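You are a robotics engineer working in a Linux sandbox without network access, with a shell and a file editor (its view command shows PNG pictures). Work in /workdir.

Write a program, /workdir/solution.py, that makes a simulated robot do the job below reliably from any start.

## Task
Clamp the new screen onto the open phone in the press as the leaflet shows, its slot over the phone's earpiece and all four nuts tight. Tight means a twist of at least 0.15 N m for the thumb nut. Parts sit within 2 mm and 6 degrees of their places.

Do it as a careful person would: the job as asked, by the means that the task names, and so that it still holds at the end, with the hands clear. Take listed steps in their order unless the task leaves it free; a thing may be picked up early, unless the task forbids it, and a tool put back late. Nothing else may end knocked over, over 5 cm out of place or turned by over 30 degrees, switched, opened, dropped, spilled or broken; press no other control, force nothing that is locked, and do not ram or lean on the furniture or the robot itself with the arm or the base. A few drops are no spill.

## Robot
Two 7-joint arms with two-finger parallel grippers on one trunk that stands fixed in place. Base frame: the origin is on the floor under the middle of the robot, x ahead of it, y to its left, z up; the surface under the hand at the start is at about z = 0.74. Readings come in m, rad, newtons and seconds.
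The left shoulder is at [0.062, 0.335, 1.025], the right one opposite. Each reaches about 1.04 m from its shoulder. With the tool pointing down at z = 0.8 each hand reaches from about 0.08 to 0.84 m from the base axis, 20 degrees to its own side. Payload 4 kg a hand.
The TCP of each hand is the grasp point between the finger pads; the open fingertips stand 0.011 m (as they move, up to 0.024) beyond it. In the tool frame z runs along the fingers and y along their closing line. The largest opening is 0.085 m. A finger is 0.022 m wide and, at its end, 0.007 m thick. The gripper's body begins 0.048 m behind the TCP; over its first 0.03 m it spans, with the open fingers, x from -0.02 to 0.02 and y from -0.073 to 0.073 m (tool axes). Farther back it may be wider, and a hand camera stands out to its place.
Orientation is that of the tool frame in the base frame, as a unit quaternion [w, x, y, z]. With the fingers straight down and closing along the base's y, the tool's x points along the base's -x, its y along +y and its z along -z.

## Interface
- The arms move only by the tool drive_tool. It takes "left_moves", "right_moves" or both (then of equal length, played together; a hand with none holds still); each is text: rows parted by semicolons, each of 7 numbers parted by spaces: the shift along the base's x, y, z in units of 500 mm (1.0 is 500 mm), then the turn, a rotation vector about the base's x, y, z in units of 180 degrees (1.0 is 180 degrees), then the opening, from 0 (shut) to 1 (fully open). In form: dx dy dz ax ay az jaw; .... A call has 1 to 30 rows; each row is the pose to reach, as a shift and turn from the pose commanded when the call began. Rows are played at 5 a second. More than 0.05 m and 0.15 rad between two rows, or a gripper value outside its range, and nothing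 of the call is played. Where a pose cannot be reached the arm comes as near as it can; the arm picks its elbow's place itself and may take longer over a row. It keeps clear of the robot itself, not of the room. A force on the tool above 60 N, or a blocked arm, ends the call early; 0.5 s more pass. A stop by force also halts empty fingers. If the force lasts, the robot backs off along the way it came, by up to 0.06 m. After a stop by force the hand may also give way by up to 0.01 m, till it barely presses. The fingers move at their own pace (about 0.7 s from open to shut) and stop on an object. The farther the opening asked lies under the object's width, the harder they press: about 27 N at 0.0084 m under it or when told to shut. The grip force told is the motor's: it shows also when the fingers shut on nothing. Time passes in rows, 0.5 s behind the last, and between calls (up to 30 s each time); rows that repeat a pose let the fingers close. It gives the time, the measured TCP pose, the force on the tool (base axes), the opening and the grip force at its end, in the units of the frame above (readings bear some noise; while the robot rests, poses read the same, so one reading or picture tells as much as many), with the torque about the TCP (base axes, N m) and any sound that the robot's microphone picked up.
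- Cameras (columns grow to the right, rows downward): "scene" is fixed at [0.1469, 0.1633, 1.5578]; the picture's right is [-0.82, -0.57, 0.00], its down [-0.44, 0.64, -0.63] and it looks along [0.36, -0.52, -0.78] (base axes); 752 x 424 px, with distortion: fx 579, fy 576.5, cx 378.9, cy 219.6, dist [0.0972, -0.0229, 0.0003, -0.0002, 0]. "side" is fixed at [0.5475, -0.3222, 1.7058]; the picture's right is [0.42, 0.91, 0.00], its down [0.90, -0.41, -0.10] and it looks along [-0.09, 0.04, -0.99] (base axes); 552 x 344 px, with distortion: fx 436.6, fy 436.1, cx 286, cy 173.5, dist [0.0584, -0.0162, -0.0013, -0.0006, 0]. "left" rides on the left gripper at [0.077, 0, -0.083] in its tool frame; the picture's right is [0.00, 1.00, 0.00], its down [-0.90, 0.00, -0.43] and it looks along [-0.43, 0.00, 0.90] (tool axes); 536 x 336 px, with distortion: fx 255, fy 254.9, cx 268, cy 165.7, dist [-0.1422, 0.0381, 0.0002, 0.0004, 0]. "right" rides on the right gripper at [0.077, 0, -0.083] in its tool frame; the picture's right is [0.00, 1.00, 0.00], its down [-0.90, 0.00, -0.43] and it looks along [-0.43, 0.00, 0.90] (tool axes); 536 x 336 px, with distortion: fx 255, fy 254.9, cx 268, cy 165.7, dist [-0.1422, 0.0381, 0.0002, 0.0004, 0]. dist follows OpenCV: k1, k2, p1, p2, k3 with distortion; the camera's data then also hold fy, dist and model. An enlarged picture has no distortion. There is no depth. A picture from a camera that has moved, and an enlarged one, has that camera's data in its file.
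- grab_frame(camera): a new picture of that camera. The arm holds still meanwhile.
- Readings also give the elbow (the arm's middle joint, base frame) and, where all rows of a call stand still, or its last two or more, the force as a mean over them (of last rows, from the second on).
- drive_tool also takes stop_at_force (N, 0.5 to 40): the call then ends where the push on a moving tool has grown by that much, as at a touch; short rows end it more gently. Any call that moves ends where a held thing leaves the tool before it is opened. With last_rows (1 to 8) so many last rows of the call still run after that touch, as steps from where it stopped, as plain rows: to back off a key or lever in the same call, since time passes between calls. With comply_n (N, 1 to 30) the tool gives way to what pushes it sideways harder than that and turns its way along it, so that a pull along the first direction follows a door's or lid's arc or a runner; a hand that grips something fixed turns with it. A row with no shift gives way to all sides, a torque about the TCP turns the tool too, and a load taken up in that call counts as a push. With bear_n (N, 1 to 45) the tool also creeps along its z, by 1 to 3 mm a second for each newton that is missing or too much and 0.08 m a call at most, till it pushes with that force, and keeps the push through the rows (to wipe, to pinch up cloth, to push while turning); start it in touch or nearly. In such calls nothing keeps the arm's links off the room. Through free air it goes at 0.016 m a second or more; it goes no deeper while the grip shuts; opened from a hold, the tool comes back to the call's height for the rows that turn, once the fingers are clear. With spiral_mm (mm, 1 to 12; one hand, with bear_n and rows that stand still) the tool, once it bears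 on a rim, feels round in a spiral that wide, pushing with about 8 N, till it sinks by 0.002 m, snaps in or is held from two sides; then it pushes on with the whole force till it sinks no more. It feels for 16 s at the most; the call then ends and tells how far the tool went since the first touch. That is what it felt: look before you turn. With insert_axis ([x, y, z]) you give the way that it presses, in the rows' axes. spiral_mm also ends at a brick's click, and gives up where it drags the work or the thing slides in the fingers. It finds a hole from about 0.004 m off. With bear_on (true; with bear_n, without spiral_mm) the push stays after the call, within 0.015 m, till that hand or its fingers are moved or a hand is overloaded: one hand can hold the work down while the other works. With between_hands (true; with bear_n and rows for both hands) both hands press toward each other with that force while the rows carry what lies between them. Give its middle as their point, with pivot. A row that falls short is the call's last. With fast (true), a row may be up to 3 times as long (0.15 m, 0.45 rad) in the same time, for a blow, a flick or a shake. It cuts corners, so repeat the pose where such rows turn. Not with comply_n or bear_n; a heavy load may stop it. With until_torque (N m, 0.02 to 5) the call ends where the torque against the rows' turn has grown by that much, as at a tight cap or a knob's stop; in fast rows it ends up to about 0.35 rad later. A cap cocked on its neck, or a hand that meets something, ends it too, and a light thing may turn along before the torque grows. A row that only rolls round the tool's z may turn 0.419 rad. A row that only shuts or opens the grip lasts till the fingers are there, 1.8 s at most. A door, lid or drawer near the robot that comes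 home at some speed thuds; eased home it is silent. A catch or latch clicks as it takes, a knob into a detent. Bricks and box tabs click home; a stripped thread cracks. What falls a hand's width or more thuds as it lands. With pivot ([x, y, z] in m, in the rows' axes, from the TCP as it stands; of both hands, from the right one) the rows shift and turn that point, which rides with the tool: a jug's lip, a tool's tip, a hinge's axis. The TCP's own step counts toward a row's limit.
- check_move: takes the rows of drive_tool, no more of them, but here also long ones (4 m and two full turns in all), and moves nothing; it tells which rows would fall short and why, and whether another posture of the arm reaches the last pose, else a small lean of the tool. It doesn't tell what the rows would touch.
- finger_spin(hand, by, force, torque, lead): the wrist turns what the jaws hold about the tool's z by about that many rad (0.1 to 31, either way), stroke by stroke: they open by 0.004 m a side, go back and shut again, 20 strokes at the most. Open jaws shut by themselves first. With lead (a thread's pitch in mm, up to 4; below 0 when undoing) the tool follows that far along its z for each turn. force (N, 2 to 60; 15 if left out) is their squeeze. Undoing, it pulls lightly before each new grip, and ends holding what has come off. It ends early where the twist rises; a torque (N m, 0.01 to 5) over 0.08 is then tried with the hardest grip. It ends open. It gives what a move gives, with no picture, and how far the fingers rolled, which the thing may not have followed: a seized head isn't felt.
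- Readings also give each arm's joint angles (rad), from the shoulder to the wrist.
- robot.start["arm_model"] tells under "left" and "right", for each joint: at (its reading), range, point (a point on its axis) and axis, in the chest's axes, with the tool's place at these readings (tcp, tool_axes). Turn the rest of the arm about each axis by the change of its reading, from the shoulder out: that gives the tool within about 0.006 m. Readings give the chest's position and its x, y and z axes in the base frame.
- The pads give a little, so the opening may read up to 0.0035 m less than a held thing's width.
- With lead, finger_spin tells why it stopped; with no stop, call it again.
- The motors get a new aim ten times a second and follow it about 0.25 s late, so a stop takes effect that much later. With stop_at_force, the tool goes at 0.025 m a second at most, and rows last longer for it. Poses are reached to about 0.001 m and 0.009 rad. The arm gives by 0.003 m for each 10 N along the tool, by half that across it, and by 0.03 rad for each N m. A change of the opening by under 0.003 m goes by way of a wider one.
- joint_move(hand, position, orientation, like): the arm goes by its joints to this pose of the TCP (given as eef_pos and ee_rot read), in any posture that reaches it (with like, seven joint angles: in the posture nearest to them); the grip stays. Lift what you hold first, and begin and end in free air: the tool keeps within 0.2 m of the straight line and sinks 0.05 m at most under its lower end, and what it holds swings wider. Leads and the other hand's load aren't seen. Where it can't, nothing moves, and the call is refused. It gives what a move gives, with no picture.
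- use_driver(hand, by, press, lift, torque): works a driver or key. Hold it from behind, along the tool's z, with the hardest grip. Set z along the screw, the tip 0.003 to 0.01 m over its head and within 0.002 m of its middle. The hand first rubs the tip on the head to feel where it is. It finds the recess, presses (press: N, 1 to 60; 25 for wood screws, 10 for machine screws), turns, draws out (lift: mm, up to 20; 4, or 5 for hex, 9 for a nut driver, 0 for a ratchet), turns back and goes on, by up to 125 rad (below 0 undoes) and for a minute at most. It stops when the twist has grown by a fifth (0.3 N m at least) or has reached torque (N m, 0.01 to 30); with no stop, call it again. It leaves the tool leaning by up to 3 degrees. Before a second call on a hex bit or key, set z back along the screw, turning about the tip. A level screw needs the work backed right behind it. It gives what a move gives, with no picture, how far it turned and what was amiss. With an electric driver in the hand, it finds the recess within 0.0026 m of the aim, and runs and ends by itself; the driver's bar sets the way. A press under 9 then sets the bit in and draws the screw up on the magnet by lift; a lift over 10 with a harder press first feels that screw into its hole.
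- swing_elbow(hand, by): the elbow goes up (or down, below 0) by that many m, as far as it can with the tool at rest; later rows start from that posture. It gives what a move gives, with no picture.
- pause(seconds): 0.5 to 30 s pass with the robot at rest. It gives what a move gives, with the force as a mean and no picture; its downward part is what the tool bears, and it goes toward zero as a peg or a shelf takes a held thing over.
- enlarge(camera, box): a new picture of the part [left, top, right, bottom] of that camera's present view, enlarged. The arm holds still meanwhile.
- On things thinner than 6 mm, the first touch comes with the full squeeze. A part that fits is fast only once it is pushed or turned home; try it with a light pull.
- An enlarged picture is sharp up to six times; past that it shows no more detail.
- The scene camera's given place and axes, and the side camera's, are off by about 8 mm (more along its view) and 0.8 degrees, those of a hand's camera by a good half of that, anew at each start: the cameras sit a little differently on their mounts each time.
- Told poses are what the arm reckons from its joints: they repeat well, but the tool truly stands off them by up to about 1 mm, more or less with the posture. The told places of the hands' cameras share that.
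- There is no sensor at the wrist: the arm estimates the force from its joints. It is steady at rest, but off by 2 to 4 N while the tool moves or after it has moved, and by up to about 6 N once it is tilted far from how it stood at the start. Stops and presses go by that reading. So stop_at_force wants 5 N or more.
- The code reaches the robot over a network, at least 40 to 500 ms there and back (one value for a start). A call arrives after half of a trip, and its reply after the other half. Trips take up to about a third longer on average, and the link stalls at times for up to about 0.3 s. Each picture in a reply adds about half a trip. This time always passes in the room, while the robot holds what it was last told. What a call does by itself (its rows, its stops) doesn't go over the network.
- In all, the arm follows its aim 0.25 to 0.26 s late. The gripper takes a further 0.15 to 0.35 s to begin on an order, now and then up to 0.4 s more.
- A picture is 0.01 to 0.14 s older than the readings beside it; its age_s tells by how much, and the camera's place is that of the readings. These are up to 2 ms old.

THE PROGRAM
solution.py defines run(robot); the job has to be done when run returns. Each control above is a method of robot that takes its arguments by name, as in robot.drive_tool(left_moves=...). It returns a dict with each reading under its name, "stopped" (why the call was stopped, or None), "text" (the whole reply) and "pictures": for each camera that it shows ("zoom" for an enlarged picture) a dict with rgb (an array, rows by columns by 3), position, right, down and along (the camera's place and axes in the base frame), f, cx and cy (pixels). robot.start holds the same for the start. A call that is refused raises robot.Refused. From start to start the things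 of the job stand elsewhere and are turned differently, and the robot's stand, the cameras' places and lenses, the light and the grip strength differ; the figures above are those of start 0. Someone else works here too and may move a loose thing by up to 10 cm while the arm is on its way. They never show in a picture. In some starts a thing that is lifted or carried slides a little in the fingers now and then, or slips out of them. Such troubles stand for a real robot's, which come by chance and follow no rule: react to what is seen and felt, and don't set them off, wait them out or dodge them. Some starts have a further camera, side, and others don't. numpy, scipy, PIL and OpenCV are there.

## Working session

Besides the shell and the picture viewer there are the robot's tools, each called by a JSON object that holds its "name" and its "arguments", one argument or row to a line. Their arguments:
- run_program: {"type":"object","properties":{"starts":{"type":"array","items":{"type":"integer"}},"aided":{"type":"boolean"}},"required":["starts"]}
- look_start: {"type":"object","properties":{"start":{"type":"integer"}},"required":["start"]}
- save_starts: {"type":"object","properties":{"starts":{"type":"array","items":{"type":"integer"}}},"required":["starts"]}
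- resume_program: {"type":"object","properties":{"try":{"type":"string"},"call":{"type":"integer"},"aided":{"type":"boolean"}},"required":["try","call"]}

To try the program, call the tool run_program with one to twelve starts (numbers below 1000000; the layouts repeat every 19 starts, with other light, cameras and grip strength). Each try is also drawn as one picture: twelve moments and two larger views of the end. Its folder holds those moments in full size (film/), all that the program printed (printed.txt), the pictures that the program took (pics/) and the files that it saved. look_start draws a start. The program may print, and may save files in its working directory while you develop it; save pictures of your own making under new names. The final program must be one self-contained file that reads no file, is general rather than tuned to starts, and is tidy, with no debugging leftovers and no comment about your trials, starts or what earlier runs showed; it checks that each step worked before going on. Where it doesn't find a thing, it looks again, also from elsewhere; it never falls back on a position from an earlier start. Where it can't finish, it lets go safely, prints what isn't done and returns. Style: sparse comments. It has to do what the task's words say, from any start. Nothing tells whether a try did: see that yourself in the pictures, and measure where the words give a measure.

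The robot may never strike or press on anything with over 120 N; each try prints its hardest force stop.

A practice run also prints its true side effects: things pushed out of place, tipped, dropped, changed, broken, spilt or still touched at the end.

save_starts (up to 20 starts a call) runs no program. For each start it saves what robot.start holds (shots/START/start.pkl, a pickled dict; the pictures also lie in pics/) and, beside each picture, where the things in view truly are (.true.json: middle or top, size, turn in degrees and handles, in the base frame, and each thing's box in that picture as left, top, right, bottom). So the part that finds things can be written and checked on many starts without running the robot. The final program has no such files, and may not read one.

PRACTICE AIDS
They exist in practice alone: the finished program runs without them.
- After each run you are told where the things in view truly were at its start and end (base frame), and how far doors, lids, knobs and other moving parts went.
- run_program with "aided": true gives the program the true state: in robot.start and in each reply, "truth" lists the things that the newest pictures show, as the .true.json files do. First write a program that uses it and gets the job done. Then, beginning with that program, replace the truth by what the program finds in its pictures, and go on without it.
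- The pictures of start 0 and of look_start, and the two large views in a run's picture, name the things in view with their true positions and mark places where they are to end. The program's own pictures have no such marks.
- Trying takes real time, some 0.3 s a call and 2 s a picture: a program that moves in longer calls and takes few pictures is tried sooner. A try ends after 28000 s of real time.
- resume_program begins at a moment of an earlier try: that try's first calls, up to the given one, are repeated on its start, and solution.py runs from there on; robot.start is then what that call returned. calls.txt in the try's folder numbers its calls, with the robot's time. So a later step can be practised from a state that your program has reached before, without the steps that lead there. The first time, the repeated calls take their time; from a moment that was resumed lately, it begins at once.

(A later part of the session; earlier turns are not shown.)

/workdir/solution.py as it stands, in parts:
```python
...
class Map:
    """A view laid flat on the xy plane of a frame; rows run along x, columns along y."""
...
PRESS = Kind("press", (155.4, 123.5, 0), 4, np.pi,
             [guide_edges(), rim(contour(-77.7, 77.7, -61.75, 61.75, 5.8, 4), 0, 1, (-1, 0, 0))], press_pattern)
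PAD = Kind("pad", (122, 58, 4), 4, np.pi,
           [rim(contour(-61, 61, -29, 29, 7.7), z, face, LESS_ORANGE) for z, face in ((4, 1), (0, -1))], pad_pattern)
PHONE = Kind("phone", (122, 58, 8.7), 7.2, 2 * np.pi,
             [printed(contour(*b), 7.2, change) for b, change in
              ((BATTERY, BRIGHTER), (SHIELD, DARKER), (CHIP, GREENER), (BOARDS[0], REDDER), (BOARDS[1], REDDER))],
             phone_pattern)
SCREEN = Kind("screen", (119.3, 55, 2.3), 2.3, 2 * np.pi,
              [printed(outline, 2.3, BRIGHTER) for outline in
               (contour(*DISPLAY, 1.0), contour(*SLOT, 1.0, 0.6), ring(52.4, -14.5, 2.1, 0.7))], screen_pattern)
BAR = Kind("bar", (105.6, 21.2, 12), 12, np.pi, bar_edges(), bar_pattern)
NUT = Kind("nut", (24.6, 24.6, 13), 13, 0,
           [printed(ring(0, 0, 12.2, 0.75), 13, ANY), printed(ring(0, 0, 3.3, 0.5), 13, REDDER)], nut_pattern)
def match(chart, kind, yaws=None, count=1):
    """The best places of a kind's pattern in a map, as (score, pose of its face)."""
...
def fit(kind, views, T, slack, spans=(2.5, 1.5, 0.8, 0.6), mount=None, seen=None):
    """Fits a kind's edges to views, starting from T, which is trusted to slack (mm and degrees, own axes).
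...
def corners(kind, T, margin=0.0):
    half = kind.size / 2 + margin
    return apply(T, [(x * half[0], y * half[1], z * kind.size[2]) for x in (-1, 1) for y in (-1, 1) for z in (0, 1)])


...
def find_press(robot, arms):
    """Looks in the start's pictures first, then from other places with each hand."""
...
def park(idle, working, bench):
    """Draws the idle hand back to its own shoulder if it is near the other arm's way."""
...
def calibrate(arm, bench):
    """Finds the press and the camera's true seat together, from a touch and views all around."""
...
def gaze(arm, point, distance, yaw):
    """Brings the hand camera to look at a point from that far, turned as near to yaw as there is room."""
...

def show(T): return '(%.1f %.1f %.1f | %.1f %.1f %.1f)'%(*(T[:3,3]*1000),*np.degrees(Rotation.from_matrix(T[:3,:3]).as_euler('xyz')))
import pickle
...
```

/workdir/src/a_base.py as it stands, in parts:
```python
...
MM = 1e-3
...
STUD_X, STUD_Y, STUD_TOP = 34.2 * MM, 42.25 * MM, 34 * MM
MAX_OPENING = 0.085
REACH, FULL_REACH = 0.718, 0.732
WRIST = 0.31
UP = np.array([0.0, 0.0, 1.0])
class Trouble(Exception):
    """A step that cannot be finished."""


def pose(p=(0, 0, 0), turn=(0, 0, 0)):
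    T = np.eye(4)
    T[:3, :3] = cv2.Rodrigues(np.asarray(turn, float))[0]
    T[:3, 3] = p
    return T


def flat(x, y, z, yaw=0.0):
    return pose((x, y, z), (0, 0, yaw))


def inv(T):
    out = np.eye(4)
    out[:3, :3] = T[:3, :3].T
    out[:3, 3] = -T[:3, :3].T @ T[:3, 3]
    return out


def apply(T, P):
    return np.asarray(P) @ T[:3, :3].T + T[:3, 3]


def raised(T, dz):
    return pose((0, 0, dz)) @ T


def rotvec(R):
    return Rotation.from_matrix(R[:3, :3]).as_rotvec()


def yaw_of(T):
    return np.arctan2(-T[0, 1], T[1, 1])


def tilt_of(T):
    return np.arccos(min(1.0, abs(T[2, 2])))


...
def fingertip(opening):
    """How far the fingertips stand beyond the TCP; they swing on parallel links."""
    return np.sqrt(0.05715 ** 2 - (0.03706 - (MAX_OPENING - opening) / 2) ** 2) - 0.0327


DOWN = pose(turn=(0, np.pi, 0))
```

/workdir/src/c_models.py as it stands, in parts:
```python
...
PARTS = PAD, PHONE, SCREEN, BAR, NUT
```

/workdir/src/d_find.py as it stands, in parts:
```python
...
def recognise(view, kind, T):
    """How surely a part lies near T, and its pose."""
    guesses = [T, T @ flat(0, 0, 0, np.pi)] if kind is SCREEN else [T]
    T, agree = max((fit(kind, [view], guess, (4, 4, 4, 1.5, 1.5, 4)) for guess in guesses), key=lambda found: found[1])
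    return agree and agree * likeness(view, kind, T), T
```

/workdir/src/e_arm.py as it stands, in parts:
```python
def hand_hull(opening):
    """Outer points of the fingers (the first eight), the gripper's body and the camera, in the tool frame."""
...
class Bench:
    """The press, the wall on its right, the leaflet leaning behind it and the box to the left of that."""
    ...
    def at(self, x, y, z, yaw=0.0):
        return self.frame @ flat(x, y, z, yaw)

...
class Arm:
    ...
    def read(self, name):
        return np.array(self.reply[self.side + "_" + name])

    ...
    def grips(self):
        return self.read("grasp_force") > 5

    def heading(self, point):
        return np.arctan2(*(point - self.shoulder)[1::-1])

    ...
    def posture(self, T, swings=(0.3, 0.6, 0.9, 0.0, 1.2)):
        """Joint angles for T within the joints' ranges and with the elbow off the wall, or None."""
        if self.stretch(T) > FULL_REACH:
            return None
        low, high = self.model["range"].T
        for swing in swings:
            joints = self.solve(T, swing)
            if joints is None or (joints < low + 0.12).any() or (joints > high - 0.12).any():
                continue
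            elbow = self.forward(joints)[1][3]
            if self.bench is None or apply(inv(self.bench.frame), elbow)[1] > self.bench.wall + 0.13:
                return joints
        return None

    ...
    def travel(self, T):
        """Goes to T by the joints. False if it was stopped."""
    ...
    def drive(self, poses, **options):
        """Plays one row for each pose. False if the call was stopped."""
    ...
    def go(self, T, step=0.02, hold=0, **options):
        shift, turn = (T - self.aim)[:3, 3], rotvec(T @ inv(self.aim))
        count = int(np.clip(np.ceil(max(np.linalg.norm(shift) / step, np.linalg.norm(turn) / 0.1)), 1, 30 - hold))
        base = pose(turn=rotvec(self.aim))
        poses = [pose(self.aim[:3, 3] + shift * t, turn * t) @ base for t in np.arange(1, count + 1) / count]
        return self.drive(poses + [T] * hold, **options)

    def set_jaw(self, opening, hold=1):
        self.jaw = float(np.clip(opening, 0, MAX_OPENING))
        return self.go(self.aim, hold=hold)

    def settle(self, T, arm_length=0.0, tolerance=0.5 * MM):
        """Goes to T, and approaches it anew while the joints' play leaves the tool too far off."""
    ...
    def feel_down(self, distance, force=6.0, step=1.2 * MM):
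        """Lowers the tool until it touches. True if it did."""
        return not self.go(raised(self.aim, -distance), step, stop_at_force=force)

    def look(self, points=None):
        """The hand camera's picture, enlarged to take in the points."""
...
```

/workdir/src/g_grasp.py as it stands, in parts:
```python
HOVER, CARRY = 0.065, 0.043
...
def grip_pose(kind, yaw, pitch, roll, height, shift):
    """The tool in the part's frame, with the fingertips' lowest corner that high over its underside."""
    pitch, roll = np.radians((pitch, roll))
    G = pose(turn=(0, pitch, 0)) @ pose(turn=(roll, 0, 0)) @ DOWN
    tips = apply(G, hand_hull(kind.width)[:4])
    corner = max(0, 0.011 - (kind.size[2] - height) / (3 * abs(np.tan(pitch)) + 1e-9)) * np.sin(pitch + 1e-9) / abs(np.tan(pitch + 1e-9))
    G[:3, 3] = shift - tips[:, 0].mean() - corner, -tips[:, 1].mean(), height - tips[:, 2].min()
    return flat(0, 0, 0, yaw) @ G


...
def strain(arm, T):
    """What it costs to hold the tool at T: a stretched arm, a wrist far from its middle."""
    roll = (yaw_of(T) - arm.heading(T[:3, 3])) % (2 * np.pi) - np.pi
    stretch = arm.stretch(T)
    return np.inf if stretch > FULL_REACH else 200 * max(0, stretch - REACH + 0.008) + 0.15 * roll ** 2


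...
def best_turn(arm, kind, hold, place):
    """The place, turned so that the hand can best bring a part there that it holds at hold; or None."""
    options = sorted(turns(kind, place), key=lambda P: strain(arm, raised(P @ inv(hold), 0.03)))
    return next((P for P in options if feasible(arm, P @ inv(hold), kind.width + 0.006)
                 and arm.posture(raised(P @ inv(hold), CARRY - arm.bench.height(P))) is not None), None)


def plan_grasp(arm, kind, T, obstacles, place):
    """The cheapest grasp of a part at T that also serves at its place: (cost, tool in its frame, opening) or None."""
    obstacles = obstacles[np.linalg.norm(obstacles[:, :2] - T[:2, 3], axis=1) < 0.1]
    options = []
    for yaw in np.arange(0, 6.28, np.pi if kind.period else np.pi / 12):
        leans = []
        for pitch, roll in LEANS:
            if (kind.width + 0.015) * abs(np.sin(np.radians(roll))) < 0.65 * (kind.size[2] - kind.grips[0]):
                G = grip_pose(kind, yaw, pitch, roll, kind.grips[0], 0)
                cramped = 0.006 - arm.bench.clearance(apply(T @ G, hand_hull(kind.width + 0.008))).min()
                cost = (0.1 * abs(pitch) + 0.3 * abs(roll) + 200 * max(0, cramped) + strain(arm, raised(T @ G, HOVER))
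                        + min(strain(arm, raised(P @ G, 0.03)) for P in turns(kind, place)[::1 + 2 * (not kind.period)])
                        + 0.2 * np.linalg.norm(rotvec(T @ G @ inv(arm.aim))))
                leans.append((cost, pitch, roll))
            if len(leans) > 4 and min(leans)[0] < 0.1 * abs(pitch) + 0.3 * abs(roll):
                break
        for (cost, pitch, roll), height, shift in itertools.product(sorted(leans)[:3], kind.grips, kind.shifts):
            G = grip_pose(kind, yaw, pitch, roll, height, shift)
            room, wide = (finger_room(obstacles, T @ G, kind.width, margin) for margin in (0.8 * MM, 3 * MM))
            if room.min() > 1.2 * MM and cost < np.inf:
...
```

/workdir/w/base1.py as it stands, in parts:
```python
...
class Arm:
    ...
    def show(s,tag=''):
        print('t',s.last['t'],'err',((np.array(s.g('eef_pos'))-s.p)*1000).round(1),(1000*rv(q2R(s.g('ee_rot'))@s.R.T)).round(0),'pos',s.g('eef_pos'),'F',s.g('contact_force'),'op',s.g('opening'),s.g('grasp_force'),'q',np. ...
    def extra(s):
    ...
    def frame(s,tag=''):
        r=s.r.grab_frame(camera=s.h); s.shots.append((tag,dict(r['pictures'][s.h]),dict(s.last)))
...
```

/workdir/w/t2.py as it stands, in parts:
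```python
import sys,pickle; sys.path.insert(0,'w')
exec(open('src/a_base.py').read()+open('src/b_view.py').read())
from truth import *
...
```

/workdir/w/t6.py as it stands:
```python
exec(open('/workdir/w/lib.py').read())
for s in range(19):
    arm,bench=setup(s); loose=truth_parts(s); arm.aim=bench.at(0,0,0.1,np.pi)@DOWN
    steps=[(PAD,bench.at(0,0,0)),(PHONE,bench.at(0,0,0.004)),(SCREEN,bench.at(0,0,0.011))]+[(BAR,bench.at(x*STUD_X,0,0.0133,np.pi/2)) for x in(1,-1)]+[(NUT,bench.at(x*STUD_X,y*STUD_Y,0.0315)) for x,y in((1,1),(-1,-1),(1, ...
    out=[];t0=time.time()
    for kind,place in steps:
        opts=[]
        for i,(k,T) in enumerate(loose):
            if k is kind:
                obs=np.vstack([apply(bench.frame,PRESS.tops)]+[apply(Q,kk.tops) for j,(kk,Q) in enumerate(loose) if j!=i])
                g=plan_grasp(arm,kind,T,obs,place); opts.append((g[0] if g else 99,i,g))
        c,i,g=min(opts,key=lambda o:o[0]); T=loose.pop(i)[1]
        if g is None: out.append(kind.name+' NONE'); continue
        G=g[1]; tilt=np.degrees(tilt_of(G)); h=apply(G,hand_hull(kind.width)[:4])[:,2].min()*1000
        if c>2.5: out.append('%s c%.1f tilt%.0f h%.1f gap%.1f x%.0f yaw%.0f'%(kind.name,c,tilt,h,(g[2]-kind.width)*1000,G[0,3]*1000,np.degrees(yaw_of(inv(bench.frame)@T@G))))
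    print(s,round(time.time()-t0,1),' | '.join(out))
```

```bash
cd /workdir; python3 - <<'E'
s=open('src/a_base.py').read()
s=s.replace("REACH, FULL_REACH = 0.718, 0.732\n","LEAST_REACH, REACH, FULL_REACH = 0.27, 0.718, 0.732\n")
open('src/a_base.py','w').write(s)
s=open('src/e_arm.py').read()
s=s.replace("(joints < low + 0.12).any() or (joints > high - 0.12).any()","(joints < low + 0.07).any() or (joints > high - 0.07).any()")
open('src/e_arm.py','w').write(s)
s=open('src/g_grasp.py').read()
s=s.replace('''    return np.inf if stretch > FULL_REACH else 200 * max(0, stretch - REACH + 0.008) + 0.15 * roll ** 2
''','''    if not LEAST_REACH < stretch < FULL_REACH:
        return np.inf
    return 200 * max(0, stretch - REACH + 0.008, LEAST_REACH + 0.015 - stretch) + 0.15 * roll ** 2
''').replace("a stretched arm, a wrist far from its middle","a stretched or folded arm, a wrist far from its middle")
s=s.replace("+ strain(arm, raised(T @ G, HOVER))\n","+ max(strain(arm, raised(T @ G, up)) for up in (0, HOVER))\n")
s=s.replace('''    corner = max(0, 0.011 - (kind.size[2] - height) / (3 * abs(np.tan(pitch)) + 1e-9)) * np.sin(pitch + 1e-9) / abs(np.tan(pitch + 1e-9))
''','''    corner = np.sign(pitch) * max(0, 0.011 - (kind.size[2] - height) / (3 * abs(np.tan(pitch)) + 1e-9)) * np.cos(pitch)
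''')
open('src/g_grasp.py','w').write(s)
E
cat > src/h_job.py <<'E'


PHONE_LEVEL, SCREEN_LEVEL, RIM_LEVEL, BAR_LEVEL, NUT_LEVEL = np.array([4, 11, 13.2, 13.3, 31.5]) * MM
STUDS = [(STUD_X, STUD_Y), (-STUD_X, -STUD_Y), (STUD_X, -STUD_Y), (-STUD_X, STUD_Y)]
GAZES = [(0.0, -0.04), (0.0, 0.16), (-0.12, 0.16), (-0.12, -0.04),
         (-0.06, -0.12), (-0.17, 0.06), (-0.06, 0.28), (0.04, 0.06), (-0.06, 0.06)]
PROBE = 0.012


class Part:
    def __init__(self, kind, T, view):
        self.kind, self.T, self.view = kind, T, view

    def distance(self, T):
        return np.linalg.norm((self.T - T)[:2, 3])


def levelled(T):
    return T if tilt_of(T) > np.radians(3) else flat(*T[:3, 3], yaw_of(T))


class Job:
    def __init__(self, arm, bench):
        self.arm, self.bench = arm, bench
        self.loose, self.fitted = [], []

    def wanted(self, kind):
        return kind.count - sum(part.kind is kind for part in self.fitted)

    def known(self, kind):
        return [part for part in self.loose if part.kind is kind]

    def notice(self, view, middle=(-0.08, 0.08), span=(0.22, 0.33)):
        """Updates the loose parts from a view; what it doesn't show is kept as it was."""
        for kind in filter(self.wanted, PARTS):
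            chart = Map(view, raised(self.bench.frame, kind.rest + kind.face), np.subtract(middle, span),
                        np.add(middle, span), 1.5 * MM)
            guesses = [part.T for part in self.known(kind)]
            guesses += [T for score, T in match(chart, kind, kind.count + 2) if score > 0.35]
            rated = sorted((recognise(view, kind, T) for T in guesses), key=lambda found: -found[0])
            kept = [part for part in self.fitted if part.kind is kind]
            taken = len(kept)
            for part in [Part(kind, T, view) for sure, T in rated if sure > 0.42] + self.known(kind):
                if all(part.distance(other.T) > 0.8 * kind.width for other in kept):
                    kept.append(part)
            self.loose = [part for part in self.loose if part.kind is not kind] + kept[taken:kind.count]
            log("  notice", kind.name, [round(float(sure), 2) for sure, T in rated], *[inv(self.bench.frame) @ p.T for p in self.known(kind) if p.view is view])

    def search(self, kinds, near=None):
        """Looks from one place after another until all parts of these kinds are known."""
        points = [self.bench.at(x, y, 0)[:3, 3] for x, y in GAZES]
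        self.arm.jaw = MAX_OPENING
        self.rise(0.07)
        for turn, point in itertools.product((0, 0.7), ([] if near is None else [near]) + points):
            if all(len(self.known(kind)) == self.wanted(kind) for kind in kinds):
                break
            if gaze(self.arm, point, 0.29 - 0.08 * turn, yaw_of(self.bench.frame) + np.pi + turn):
                self.notice(self.arm.look())

    def rise(self, height):
        """Lifts the fingertips to that height over the plate."""
        return self.arm.go(raised(self.arm.aim, max(0, self.bench.frame[2, 3] + height - self.arm.tips)), 0.015)

    def plan(self, part, place):
        others = [apply(other.T, other.kind.tops) for other in self.loose + self.fitted if other is not part]
        obstacles = np.vstack([apply(self.bench.frame, PRESS.tops)] + others)
        return plan_grasp(self.arm, part.kind, levelled(part.T), obstacles, place)

    def approach(self, part, place):
        """Hovers over a part until it is seen to lie under the hand. Gives the part and its grasp, or None."""
        arm, kind = self.arm, part.kind
        grasp = self.plan(part, place)
        for _ in range(3):
            if grasp is None:
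                break
            arm.set_jaw(grasp[2])
            if not arm.travel(raised(levelled(part.T) @ grasp[1], HOVER)):
                break
            view = arm.look()
            self.notice(view, apply(inv(self.bench.frame), part.T[:3, 3])[:2], (0.17, 0.17))
            seen = [other for other in self.known(kind) if other.view is view]
            now = min(seen, key=lambda other: other.distance(part.T), default=None)
            if part in self.loose:
                self.loose.remove(part)
            if now is None:
                break
            part, grasp = now, self.plan(now, place)
            log(" grasp", grasp and grasp[0], grasp and grasp[1], grasp and grasp[2])
            if grasp is not None:
                change = inv(arm.aim) @ raised(levelled(part.T) @ grasp[1], HOVER)
                if np.linalg.norm(change[:3, 3]) < 0.025 and np.linalg.norm(rotvec(change)) < 0.3:
                    return part, grasp
        return None

    def pick(self, part, grasp):
        """Takes the part and lifts it. Gives its pose in the tool frame, or None."""
        arm, kind, (_, G, opening) = self.arm, part.kind, grasp
        target = levelled(part.T) @ G
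        swing = fingertip(kind.width) - fingertip(opening)
        above = kind.size[2] + 0.005 - apply(G, hand_hull(kind.width)[:4])[:, 2].min()
        arm.jaw = opening
        arm.go(raised(target, HOVER))
        if not arm.go(raised(target, above), 0.005, stop_at_force=10):
            return None
        view = arm.look(kind.corners(part.T, 0.008))
        T, agree = fit(kind, [view], part.T, (3, 3, 2, 1, 1, 3))
        log(" low look", agree, inv(self.bench.frame) @ T)
        keep(view, kind, T)
        if agree < 0.5 or part.distance(T) > 0.004:
            return None
        part.T = T if kind.period else flat(*T[:3, 3], yaw_of(part.T))
        target = levelled(part.T) @ G
        arm.settle(raised(target, above - 0.002), 0.02)
        if arm.feel_down(above - 0.002, 7):
            log(" touched", arm.tips - part.T[2, 3])
            if arm.tips > part.T[2, 3] + max(0.75 * kind.size[2] - 0.001, 0.001):
                return None
            arm.go(raised(arm.aim, swing + 0.0003))
        arm.set_jaw(kind.width - 0.0055, 2)
        log(" closed", arm.opening, arm.read("grasp_force"), inv(arm.tool) @ part.T)
        if not arm.grips or abs(arm.opening - kind.width + 0.001) > 0.0035:
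            arm.set_jaw(opening)
            return None
        self.loose.remove(part)
        hold = inv(arm.tool) @ levelled(part.T)
        hold[1, 3] = 0
        if not kind.period:
            hold = hold @ flat(0, 0, 0, yaw_of(inv(hold)))
        arm.load = kind.corners(hold)
        start, height = arm.aim, max(0.012, CARRY - self.bench.height(part.T) - min(0, kind.grips[0]))
        arm.drive([raised(start, up) for up in np.r_[np.arange(0.002, 0.011, 0.002), np.linspace(0.01, height, 8)[1:]]])
        return hold

    def see_hold(self, kind, hold, view):
        """The held part's pose in the tool frame, found anew; None if it isn't seen."""
        best = 0.0, hold
        for slide, drop, tip in itertools.product((0, 6, -6, 13, -13), (0, 5), (0, 0.12, -0.12)):
            guess = view.tool @ hold @ pose((slide * MM, 0, -drop * MM), (0, tip, 0))
            T, agree = fit(kind, [view], guess, (4, 1, 1.5, 1, 2, 1.5))
            best = max(best, (agree, inv(view.tool) @ T), key=lambda found: found[0])
            if agree > 0.7:
                break
        log(" hold", best[0], best[1], inv(hold) @ best[1])
        keep(view, kind, view.tool @ best[1])
        return best[1] if best[0] > 0.45 else None

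    def put(self, kind, hold, place, entry, floor):
        """Brings the held part to its place and lets go once it is down there. The fingertips can go as low as floor."""
        arm, bench = self.arm, self.bench
        place = best_turn(arm, kind, hold, place)
        if place is None or not arm.grips:
            return False
        level = bench.height(place)
        if not arm.travel(raised(place @ inv(hold), CARRY - level - min(0, kind.grips[0]))) or not arm.grips:
            return False
        view = arm.look(np.vstack([PRESS.corners(bench.frame), kind.corners(arm.tool @ hold)]))
        press, agree = fit(PRESS, [view], bench.frame, (1, 1, 0.05, 0.02, 0.02, 0.3), (1.5, 1, 0.6))
        log(" local press", agree, inv(bench.frame) @ press)
        if agree > 0.25:
            place = press @ inv(bench.frame) @ place
        for attempt in range(7):
            hold = self.see_hold(kind, hold, view) if arm.grips else None
            if hold is None:
                return False
            arm.load = kind.corners(hold)
            target = place @ inv(hold)
            ready = raised(target, entry + 0.003 - level)
            off = inv(ready @ hold) @ arm.tool @ hold
            if attempt and np.abs(kind.corners(off) - kind.corners(np.eye(4)))[:, :2].max() < 0.7 * MM or attempt > 3:
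                touched = arm.feel_down(arm.aim[2, 3] - target[2, 3] + 0.003, 8)
                gap = min((arm.tool @ hold - place)[2, 3], arm.tips - bench.frame[2, 3] - floor)
                log(" down", touched, (arm.tool @ hold - place)[2, 3], arm.tips - bench.frame[2, 3], inv(place) @ arm.tool @ hold, arm.read("contact_force"))
                if gap < 1.4 * MM and arm.grips:
                    arm.go(raised(arm.aim, 0.0002))
                    arm.set_jaw(kind.width + 0.007, 2)
                    arm.load = np.zeros((0, 3))
                    return True
                arm.go(raised(arm.aim, ready[2, 3] - arm.aim[2, 3]), 0.005)
            elif not attempt:
                arm.go(raised(ready, arm.aim[2, 3] - ready[2, 3]))
                arm.go(ready, 0.005, stop_at_force=10)
            arm.settle(ready, kind.size[0] / 2)
            view = arm.look(kind.corners(arm.tool @ hold, 0.01))
        return False

    def seated(self, kind, place):
        """The part, if it is seen to sit in its place."""
        self.rise(0.055)
        view = self.arm.look(kind.corners(place, 0.01))
        T, agree = fit(kind, [view], place, (2, 2, 1.5, 1, 1, 2))
        off = inv(place) @ T
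        log(" seated", agree, off)
        keep(view, kind, T)
        good = np.abs(off[:2, 3]).max() < 1.5 * MM and abs(off[2, 3]) < 2 * MM
        return Part(kind, T, view) if agree > 0.5 and good else None

    def install(self, kind, place, entry, floor):
        last = None
        for _ in range(6):
            log("install", kind.name, self.arm.reply["t"])
            if not self.known(kind):
                self.search([kind], last)
            if not self.known(kind):
                raise Trouble("the %s is nowhere to be seen" % kind.name)
            part = min(self.known(kind), key=lambda part: (self.plan(part, place) or [np.inf])[0])
            last = part.T[:3, 3]
            found = self.approach(part, place)
            hold = found and self.pick(*found)
            if hold is not None:
                done = self.put(kind, hold, place, entry, floor)
                if not done and self.arm.grips:
                    raise Trouble("the %s won't go in" % kind.name)
                self.arm.load = np.zeros((0, 3))
                part = done and self.seated(kind, place)
                if part:
                    self.fitted.append(part)
                    return part
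            self.rise(0.055)
        raise Trouble("the %s could not be put in its place" % kind.name)

    def probe(self, x, y, expected):
        """The height over the plate of what the fingertips feel at a point."""
        arm = self.arm
        T = self.bench.at(x, y, 0, np.pi) @ DOWN
        arm.jaw = PROBE
        self.rise(STUD_TOP + 0.016)
        arm.travel(raised(T, fingertip(PROBE) + STUD_TOP + 0.016))
        arm.go(raised(T, fingertip(PROBE) + expected + 0.003), 0.005, stop_at_force=6)
        if arm.reply["stopped"] or arm.feel_down(0.012, 6, 0.8 * MM):
            return arm.tips - self.bench.frame[2, 3]
        raise Trouble("the fingers feel nothing where a part should be")

    def spin(self, stud, top, angle, **options):
        """Screws a nut down by an angle; its top is at that height. True if the twist stopped it."""
        arm = self.arm
        T = self.bench.at(*stud, 0)
        T = flat(*T[:3, 3], arm.heading(T[:3, 3]) + np.pi + 1.1) @ DOWN
        arm.jaw = NUT.width + 0.008
        self.rise(max(top, STUD_TOP) + 0.006)
        arm.travel(raised(T, fingertip(NUT.width) + max(top, STUD_TOP) + 0.006))
        arm.settle(raised(T, fingertip(NUT.width) + top + 0.002))
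        if arm.feel_down(0.012, 8, 0.002):
            raise Trouble("the fingers won't go round a nut")
        arm.reply = arm.robot.finger_spin(hand=arm.side, by=float(angle), lead=1.0, **options)
        arm.aim, arm.jaw = arm.tool, arm.opening
        log(" spin", angle, options, arm.reply["stopped"], arm.reply["text"][:300].split("\\n")[0], arm.tips - self.bench.frame[2, 3])
        return bool(arm.reply["stopped"])

    def run_down(self, stud, bar_top):
        """Screws a nut down till it almost meets the bar, so that the bar stays level."""
        top = NUT_LEVEL + NUT.size[2]
        for _ in range(8):
            top = self.probe(*stud, top)
            gap = top - NUT.size[2] - bar_top
            log(" nut top", top, gap, self.arm.reply["t"])
            if gap < 0.8 * MM:
                return top
            self.spin(stud, top, min(15, (gap - 0.3 * MM) / MM * 2 * np.pi))
            top -= min(gap, 2 * MM)
        raise Trouble("a nut won't run down its stud")

    def tighten(self, tops):
        for _ in range(6):
            stops = [self.spin(stud, top, 2.5, torque=0.22) for stud, top in zip(STUDS, tops)]
            if all(stops):
                return
        raise Trouble("the nuts won't tighten")

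    def do(self):
        bench = self.bench
        self.search(PARTS)
        self.install(PAD, bench.at(0, 0, 0), 0.0086, 0)
        phone = self.install(PHONE, bench.at(0, 0, PHONE_LEVEL), 0.0086, 0)
        screen_place = flat(*phone.T[:2, 3], bench.frame[2, 3] + SCREEN_LEVEL, yaw_of(phone.T))
        self.install(SCREEN, screen_place, RIM_LEVEL + 0.002, RIM_LEVEL)
        bar_tops = {}
        for x in (STUD_X, -STUD_X):
            self.install(BAR, bench.at(x, 0, BAR_LEVEL, np.pi / 2), STUD_TOP, BAR_LEVEL)
            bar_tops[x] = self.probe(x, 0, BAR_LEVEL + BAR.size[2])
            log("bar top", bar_tops[x])
            self.rise(0.055)
        tops = []
        for stud in STUDS:
            self.install(NUT, bench.at(*stud, NUT_LEVEL), STUD_TOP, 0)
            tops.append(self.run_down(stud, bar_tops[stud[0]]))
            self.rise(0.055)
        self.tighten(tops)
        self.rise(0.1)


def run(robot):
    arms = [Arm(robot, side) for side in ("left", "right")]
    bench = Bench(find_press(robot, arms))
    arm, idle = sorted(arms, key=lambda a: np.linalg.norm(a.shoulder - bench.at(0, 0.02, 0)[:3, 3]))
    park(idle, arm, bench)
    arm.bench = bench
    calibrate(arm, bench)
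    Job(arm, bench).do()
E
cat > w/dev.py <<'E'


import pickle as _pickle, traceback as _tb, time as _time
def show(T): return '(%.1f %.1f %.1f | %.1f %.1f %.1f)'%(*(T[:3,3]*1000),*np.degrees(Rotation.from_matrix(T[:3,:3]).as_euler('xyz')))
_n=[0]
def log(*a):
    with open('log.txt','a') as f: print('[%d]'%_n[0],*[show(x) if isinstance(x,np.ndarray) and x.shape==(4,4) else round(float(x),4) if isinstance(x,(float,np.floating)) or isinstance(x,np.ndarray) and x.ndim==0 else x for x in a],file=f)
def keep(view,kind,T):
    with open('kept.pkl','ab') as f: _pickle.dump((_n[0],kind.name,T,{k:v for k,v in view.__dict__.items() if k!='smooth'}),f)
class _Spy:
    def __init__(s,r): s.r=r; s.start=r.start; s.Refused=r.Refused
    def __getattr__(s,name):
        def call(**k):
            _n[0]+=1; out=getattr(s.r,name)(**k)
            with open('replies.txt','a') as f: print(_n[0],name,{a:b for a,b in k.items() if 'moves' not in a},'|',out.get('stopped'),'|',out['text'][:600].replace('\n',' / ') if name=='finger_spin' else '',file=f)
            return out
        return call
_run=run
def run(robot):
    try: _run(_Spy(robot)); print('finished')
    except Exception as e: log(_tb.format_exc()); print('FAILED',repr(e),'at call',_n[0])
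    log('cpu',_time.process_time())
E
cat > build.sh <<'E'
cd /workdir; cat src/[a-z]_*.py w/dev.py "$@" > solution.py; python3 -c "import ast;ast.parse(open('solution.py').read())"; wc -l solution.py
E
sh build.sh; python3 w/t6.py
```

```text
1164 solution.py
0 3.1 
1 3.1 
2 5.2 
3 3.6 
4 3.2 
5 5.2 
6 4.6 
7 3.3 
8 3.4 phone c6.2 tilt3 h4.5 gap4.7 x-1 yaw-175 | screen c4.5 tilt35 h-1.5 gap8.0 x-4 yaw177
9 3.3 
10 3.2 
11 3.3 bar c8.1 tilt3 h7.0 gap5.3 x19 yaw175
12 3.2 
13 3.3 
14 3.1 
15 3.1 
16 4.1 
17 3.6 
18 3.5 
```

{"name": "run_program", "arguments": {
  "starts": [0,2,4,8,9,11]
}}

```text
start 0: the program ran to its end; ended at 1519 s after 432 calls; force stops 0; side effects: none; picture: runs/016_start0/film.png
truly, at the start (base frame, m): press pad middle [0.434, -0.419, 0.755], turned -84.0 degrees; open phone middle [0.4, -0.197, 0.746], turned 175.0 degrees; new screen middle [0.586, -0.409, 0.754], turned -88.0 degrees; pressure bar middle [0.536, -0.162, 0.748], turned 175.0 degrees; pressure bar middle [0.653, -0.153, 0.748], turned 97.0 degrees; thumb nut middle [0.627, -0.038, 0.749], turned 94.0 degrees; thumb nut middle [0.603, -0.099, 0.749], turned 172.0 degrees; thumb nut middle [0.441, -0.293, 0.749], turned -13.0 degrees; thumb nut middle [0.526, -0.025, 0.749], turned -78.0 degrees; yellow usb plug middle [0.607, 0.053, 0.744], turned -90.0 degrees; yellow patch lead middle [0.488, 0.075, 0.742]; yellow barrel plug middle [0.608, 0.097, 0.745], turned -90.0 degrees; white usb plug middle [0.607, 0.161, 0.744], turned -90.0 degrees; white patch lead middle [0.489, 0.183, 0.742]; white usb-c plug middle [0.608, 0.205, 0.743], turned -90.0 degrees; long parts mat middle [0.51, -0.414, 0.747], turned -86.0 degrees
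truly, at the end (base frame, m): press pad middle [0.57, -0.255, 0.756], turned -90.0 degrees; open phone middle [0.57, -0.255, 0.762], turned -90.0 degrees; new screen middle [0.57, -0.255, 0.766], turned -90.0 degrees; pressure bar middle [0.536, -0.255, 0.773], turned -90.0 degrees; pressure bar middle [0.604, -0.255, 0.773], turned 90.0 degrees; thumb nut middle [0.536, -0.297, 0.786], turned 64.0 degrees; thumb nut middle [0.536, -0.213, 0.786], turned 142.0 degrees; thumb nut middle [0.604, -0.213, 0.786], turned -68.0 degrees; thumb nut middle [0.604, -0.297, 0.786], turned -99.0 degrees; long parts mat middle [0.51, -0.414, 0.747], turned -86.0 degrees; leaflet middle [0.789, -0.235, 0.875], turned -90.0 degrees; yellow usb plug middle [0.607, 0.053, 0.744], turned -90.0 degrees; yellow patch lead middle [0.488, 0.075, 0.742]; yellow barrel plug middle [0.608, 0.097, 0.745], turned -90.0 degrees; white usb plug middle [0.607, 0.161, 0.744], turned -90.0 degrees; blue patch lead middle [0.488, 0.291, 0.743]
finished

start 2: the program ran to its end; ended at 852 s after 331 calls; force stops 0; side effects: sp nut3 is still touched; picture: runs/016_start2/film.png
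truly, at the start (base frame, m): press pad middle [0.341, -0.507, 0.755], turned -89.0 degrees; open phone middle [0.388, -0.193, 0.746], turned 89.0 degrees; new screen middle [0.493, -0.51, 0.754], turned -93.0 degrees; pressure bar middle [0.488, -0.174, 0.748], turned -78.0 degrees; pressure bar middle [0.547, -0.167, 0.748], turned -85.0 degrees; thumb nut middle [0.281, -0.291, 0.749], turned -113.0 degrees; thumb nut middle [0.315, -0.115, 0.749], turned 46.0 degrees; thumb nut middle [0.339, -0.276, 0.749], turned 36.0 degrees; thumb nut middle [0.324, -0.366, 0.749], turned 36.0 degrees; long parts mat middle [0.417, -0.509, 0.747], turned -91.0 degrees; yellow barrel plug middle [0.508, -0.003, 0.745], turned -90.0 degrees; yellow usb plug middle [0.507, -0.047, 0.744], turned -90.0 degrees; white usb plug middle [0.507, 0.061, 0.744], turned -90.0 degrees; white usb-c plug middle [0.508, 0.105, 0.743], turned -90.0 degrees; yellow patch lead middle [0.388, -0.025, 0.742]; white patch lead middle [0.389, 0.083, 0.742]
truly, at the end (base frame, m): press pad middle [0.47, -0.355, 0.756], turned -90.0 degrees; open phone middle [0.47, -0.355, 0.762], turned -90.0 degrees; new screen middle [0.47, -0.354, 0.766], turned -90.0 degrees; pressure bar middle [0.436, -0.355, 0.773], turned 90.0 degrees; pressure bar middle [0.504, -0.355, 0.773], turned 90.0 degrees; thumb nut middle [0.281, -0.291, 0.749], turned -113.0 degrees; thumb nut middle [0.436, -0.397, 0.786], turned 84.0 degrees; thumb nut middle [0.504, -0.313, 0.786], turned 166.0 degrees; thumb nut middle [0.503, -0.397, 0.796], turned 36.0 degrees; long parts mat middle [0.417, -0.509, 0.747], turned -91.0 degrees; leaflet middle [0.689, -0.335, 0.875], turned -90.0 degrees; yellow usb plug middle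 [0.507, -0.047, 0.744], turned -90.0 degrees; blue patch lead middle [0.388, 0.191, 0.743]; yellow patch lead middle [0.388, -0.025, 0.742]; yellow barrel plug middle [0.508, -0.003, 0.745], turned -90.0 degrees; blue network plug middle [0.509, 0.213, 0.745], turned -90.0 degrees
FAILED Trouble("the nut won't go in") at call 331

start 4: the program ran to its end; ended at 1375 s after 392 calls; force stops 0; side effects: none; picture: runs/016_start4/film.png
truly, at the start (base frame, m): press pad middle [0.544, -0.41, 0.755], turned -92.0 degrees; open phone middle [0.591, -0.063, 0.746], turned 44.0 degrees; new screen middle [0.696, -0.42, 0.754], turned -96.0 degrees; pressure bar middle [0.69, -0.051, 0.748], turned 79.0 degrees; pressure bar middle [0.757, -0.13, 0.748], turned -96.0 degrees; thumb nut middle [0.548, -0.161, 0.749], turned -164.0 degrees; thumb nut middle [0.591, -0.182, 0.749], turned 96.0 degrees; thumb nut middle [0.528, -0.259, 0.749], turned -44.0 degrees; thumb nut middle [0.499, -0.308, 0.749], turned -69.0 degrees; yellow patch lead middle [0.588, 0.075, 0.742]; white patch lead middle [0.589, 0.183, 0.742]; yellow usb plug middle [0.707, 0.053, 0.744], turned -90.0 degrees; yellow barrel plug middle [0.708, 0.097, 0.745], turned -90.0 degrees
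truly, at the end (base frame, m): press pad middle [0.67, -0.255, 0.756], turned -90.0 degrees; open phone middle [0.67, -0.255, 0.762], turned -90.0 degrees; new screen middle [0.671, -0.255, 0.766], turned -90.0 degrees; pressure bar middle [0.705, -0.255, 0.773], turned 90.0 degrees; pressure bar middle [0.636, -0.254, 0.773], turned -90.0 degrees; thumb nut middle [0.704, -0.297, 0.786], turned 165.0 degrees; thumb nut middle [0.636, -0.213, 0.786], turned 124.0 degrees; thumb nut middle [0.636, -0.297, 0.786], turned -78.0 degrees; thumb nut middle [0.704, -0.213, 0.786], turned -105.0 degrees; long parts mat middle [0.62, -0.415, 0.747], turned -94.0 degrees; leaflet middle [0.892, -0.227, 0.875], turned -91.0 degrees; yellow usb plug middle [0.707, 0.053, 0.744], turned -90.0 degrees; yellow patch lead middle [0.588, 0.075, 0.742]; yellow barrel plug middle [0.708, 0.097, 0.745], turned -90.0 degrees; white usb plug middle [0.707, 0.161, 0.744], turned -90.0 degrees; white patch lead middle [0.589, 0.183, 0.742]
finished

start 8: the program ran to its end; ended at 360 s after 178 calls; force stops 0; side effects: sp bar1 is still touched; picture: runs/016_start8/film.png
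truly, at the start (base frame, m): press pad middle [0.742, 0.078, 0.755], turned -43.0 degrees; open phone middle [0.65, 0.365, 0.746], turned 140.0 degrees; new screen middle [0.85, 0.185, 0.754], turned -47.0 degrees; pressure bar middle [0.55, 0.428, 0.748], turned 79.0 degrees; pressure bar middle [0.565, 0.187, 0.748], turned -59.0 degrees; thumb nut middle [0.458, 0.362, 0.749], turned 34.0 degrees; thumb nut middle [0.544, 0.308, 0.749], turned 125.0 degrees; thumb nut middle [0.739, 0.202, 0.749], turned -165.0 degrees; thumb nut middle [0.498, 0.268, 0.749], turned 145.0 degrees; yellow patch lead middle [0.433, 0.469, 0.742]; yellow usb plug middle [0.534, 0.538, 0.744], turned -45.0 degrees; yellow barrel plug middle [0.503, 0.569, 0.745], turned -45.0 degrees; white usb plug middle [0.457, 0.614, 0.744], turned -45.0 degrees; white patch lead middle [0.357, 0.546, 0.742]; white usb-c plug middle [0.426, 0.645, 0.743], turned -45.0 degrees; blue network plug middle [0.382, 0.692, 0.745], turned -45.0 degrees
truly, at the end (base frame, m): press pad middle [0.725, 0.293, 0.756], turned -45.0 degrees; open phone middle [0.725, 0.293, 0.762], turned -45.0 degrees; new screen middle [0.725, 0.293, 0.766], turned -45.0 degrees; pressure bar middle [0.749, 0.318, 0.773], turned -45.0 degrees; pressure bar middle [0.748, 0.318, 0.796], turned -45.0 degrees; thumb nut middle [0.458, 0.362, 0.749], turned 34.0 degrees; thumb nut middle [0.544, 0.308, 0.749], turned 125.0 degrees; thumb nut middle [0.739, 0.202, 0.749], turned -165.0 degrees; thumb nut middle [0.498, 0.268, 0.749], turned 145.0 degrees; leaflet middle [0.865, 0.462, 0.875], turned -45.0 degrees; long parts mat middle [0.796, 0.132, 0.747], turned -45.0 degrees; yellow usb plug middle [0.534, 0.538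, 0.744], turned -45.0 degrees; yellow patch lead middle [0.433, 0.469, 0.742]; yellow barrel plug middle [0.503, 0.569, 0.745], turned -45.0 degrees; white usb plug middle [0.457, 0.614, 0.744], turned -45.0 degrees
FAILED Trouble("the bar won't go in") at call 178

start 9: the program ran to its end; ended at 250 s after 151 calls; force stops 0; side effects: sp bar0 is still touched; picture: runs/016_start9/film.png
truly, at the start (base frame, m): press pad middle [0.459, -0.447, 0.755], turned -88.0 degrees; open phone middle [0.505, -0.057, 0.746], turned 72.0 degrees; new screen middle [0.611, -0.447, 0.754], turned -92.0 degrees; pressure bar middle [0.637, -0.174, 0.748], turned 87.0 degrees; pressure bar middle [0.441, -0.291, 0.748], turned -126.0 degrees; thumb nut middle [0.46, -0.156, 0.749], turned 69.0 degrees; thumb nut middle [0.4, -0.145, 0.749], turned -169.0 degrees; thumb nut middle [0.368, -0.353, 0.747], turned -16.0 degrees; thumb nut middle [0.553, -0.165, 0.749], turned 174.0 degrees; yellow patch lead middle [0.488, 0.025, 0.742]; white patch lead middle [0.489, 0.133, 0.742]; yellow usb plug middle [0.607, 0.003, 0.744], turned -90.0 degrees; long parts mat middle [0.535, -0.447, 0.747], turned -90.0 degrees; yellow barrel plug middle [0.608, 0.047, 0.745], turned -90.0 degrees; white usb plug middle [0.607, 0.111, 0.744], turned -90.0 degrees; blue patch lead middle [0.488, 0.241, 0.743]
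truly, at the end (base frame, m): press pad middle [0.57, -0.305, 0.756], turned -90.0 degrees; open phone middle [0.57, -0.305, 0.762], turned -90.0 degrees; new screen middle [0.57, -0.305, 0.766], turned -90.0 degrees; pressure bar middle [0.605, -0.306, 0.797], turned 90.0 degrees; pressure bar middle [0.604, -0.304, 0.773], turned -90.0 degrees; thumb nut middle [0.46, -0.156, 0.749], turned 69.0 degrees; thumb nut middle [0.4, -0.145, 0.749], turned -169.0 degrees; thumb nut middle [0.368, -0.353, 0.747], turned -16.0 degrees; thumb nut middle [0.553, -0.165, 0.749], turned 174.0 degrees; long parts mat middle [0.535, -0.447, 0.747], turned -90.0 degrees; leaflet middle [0.791, -0.29, 0.875], turned -90.0 degrees; yellow usb plug middle [0.607, 0.003, 0.744], turned -90.0 degrees; yellow patch lead middle [0.488, 0.025, 0.742]; yellow barrel plug middle [0.608, 0.047, 0.745], turned -90.0 degrees; blue patch lead middle [0.488, 0.241, 0.743]; white usb plug middle [0.607, 0.111, 0.744], turned -90.0 degrees
FAILED Trouble("the bar won't go in") at call 151

start 11: the program ran to its end; ended at 228 s after 118 calls; force stops 0; side effects: none; picture: runs/016_start11/film.png
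truly, at the start (base frame, m): press pad middle [0.435, -0.417, 0.755], turned -88.0 degrees; open phone middle [0.462, -0.13, 0.746], turned 119.0 degrees; new screen middle [0.587, -0.417, 0.754], turned -92.0 degrees; pressure bar middle [0.597, -0.028, 0.748], turned -154.0 degrees; pressure bar middle [0.602, -0.174, 0.748], turned 175.0 degrees; thumb nut middle [0.656, -0.105, 0.749], turned 129.0 degrees; thumb nut middle [0.434, -0.269, 0.749], turned -89.0 degrees; thumb nut middle [0.379, -0.264, 0.749], turned 39.0 degrees; thumb nut middle [0.459, -0.317, 0.749], turned 100.0 degrees; yellow patch lead middle [0.488, 0.075, 0.742]; yellow usb plug middle [0.607, 0.053, 0.744], turned -90.0 degrees; yellow barrel plug middle [0.608, 0.097, 0.745], turned -90.0 degrees; long parts mat middle [0.511, -0.417, 0.747], turned -90.0 degrees; white patch lead middle [0.489, 0.183, 0.742]
truly, at the end (base frame, m): press pad middle [0.57, -0.255, 0.756], turned -90.0 degrees; open phone middle [0.57, -0.255, 0.762], turned -90.0 degrees; new screen middle [0.57, -0.255, 0.766], turned -90.0 degrees; pressure bar middle [0.604, -0.255, 0.773], turned -90.0 degrees; pressure bar middle [0.602, -0.174, 0.748], turned 175.0 degrees; thumb nut middle [0.656, -0.105, 0.749], turned 129.0 degrees; thumb nut middle [0.434, -0.269, 0.749], turned -89.0 degrees; thumb nut middle [0.379, -0.264, 0.749], turned 39.0 degrees; thumb nut middle [0.459, -0.317, 0.749], turned 100.0 degrees; leaflet middle [0.789, -0.235, 0.875], turned -90.0 degrees; long parts mat middle [0.511, -0.417, 0.747], turned -90.0 degrees; yellow usb plug middle [0.607, 0.053, 0.744], turned -90.0 degrees; yellow patch lead middle [0.488, 0.075, 0.742]; yellow barrel plug middle [0.608, 0.097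, 0.745], turned -90.0 degrees; white usb plug middle [0.607, 0.161, 0.744], turned -90.0 degrees; blue patch lead middle [0.488, 0.291, 0.743]
FAILED Trouble('the bar could not be put in its place') at call 118
```

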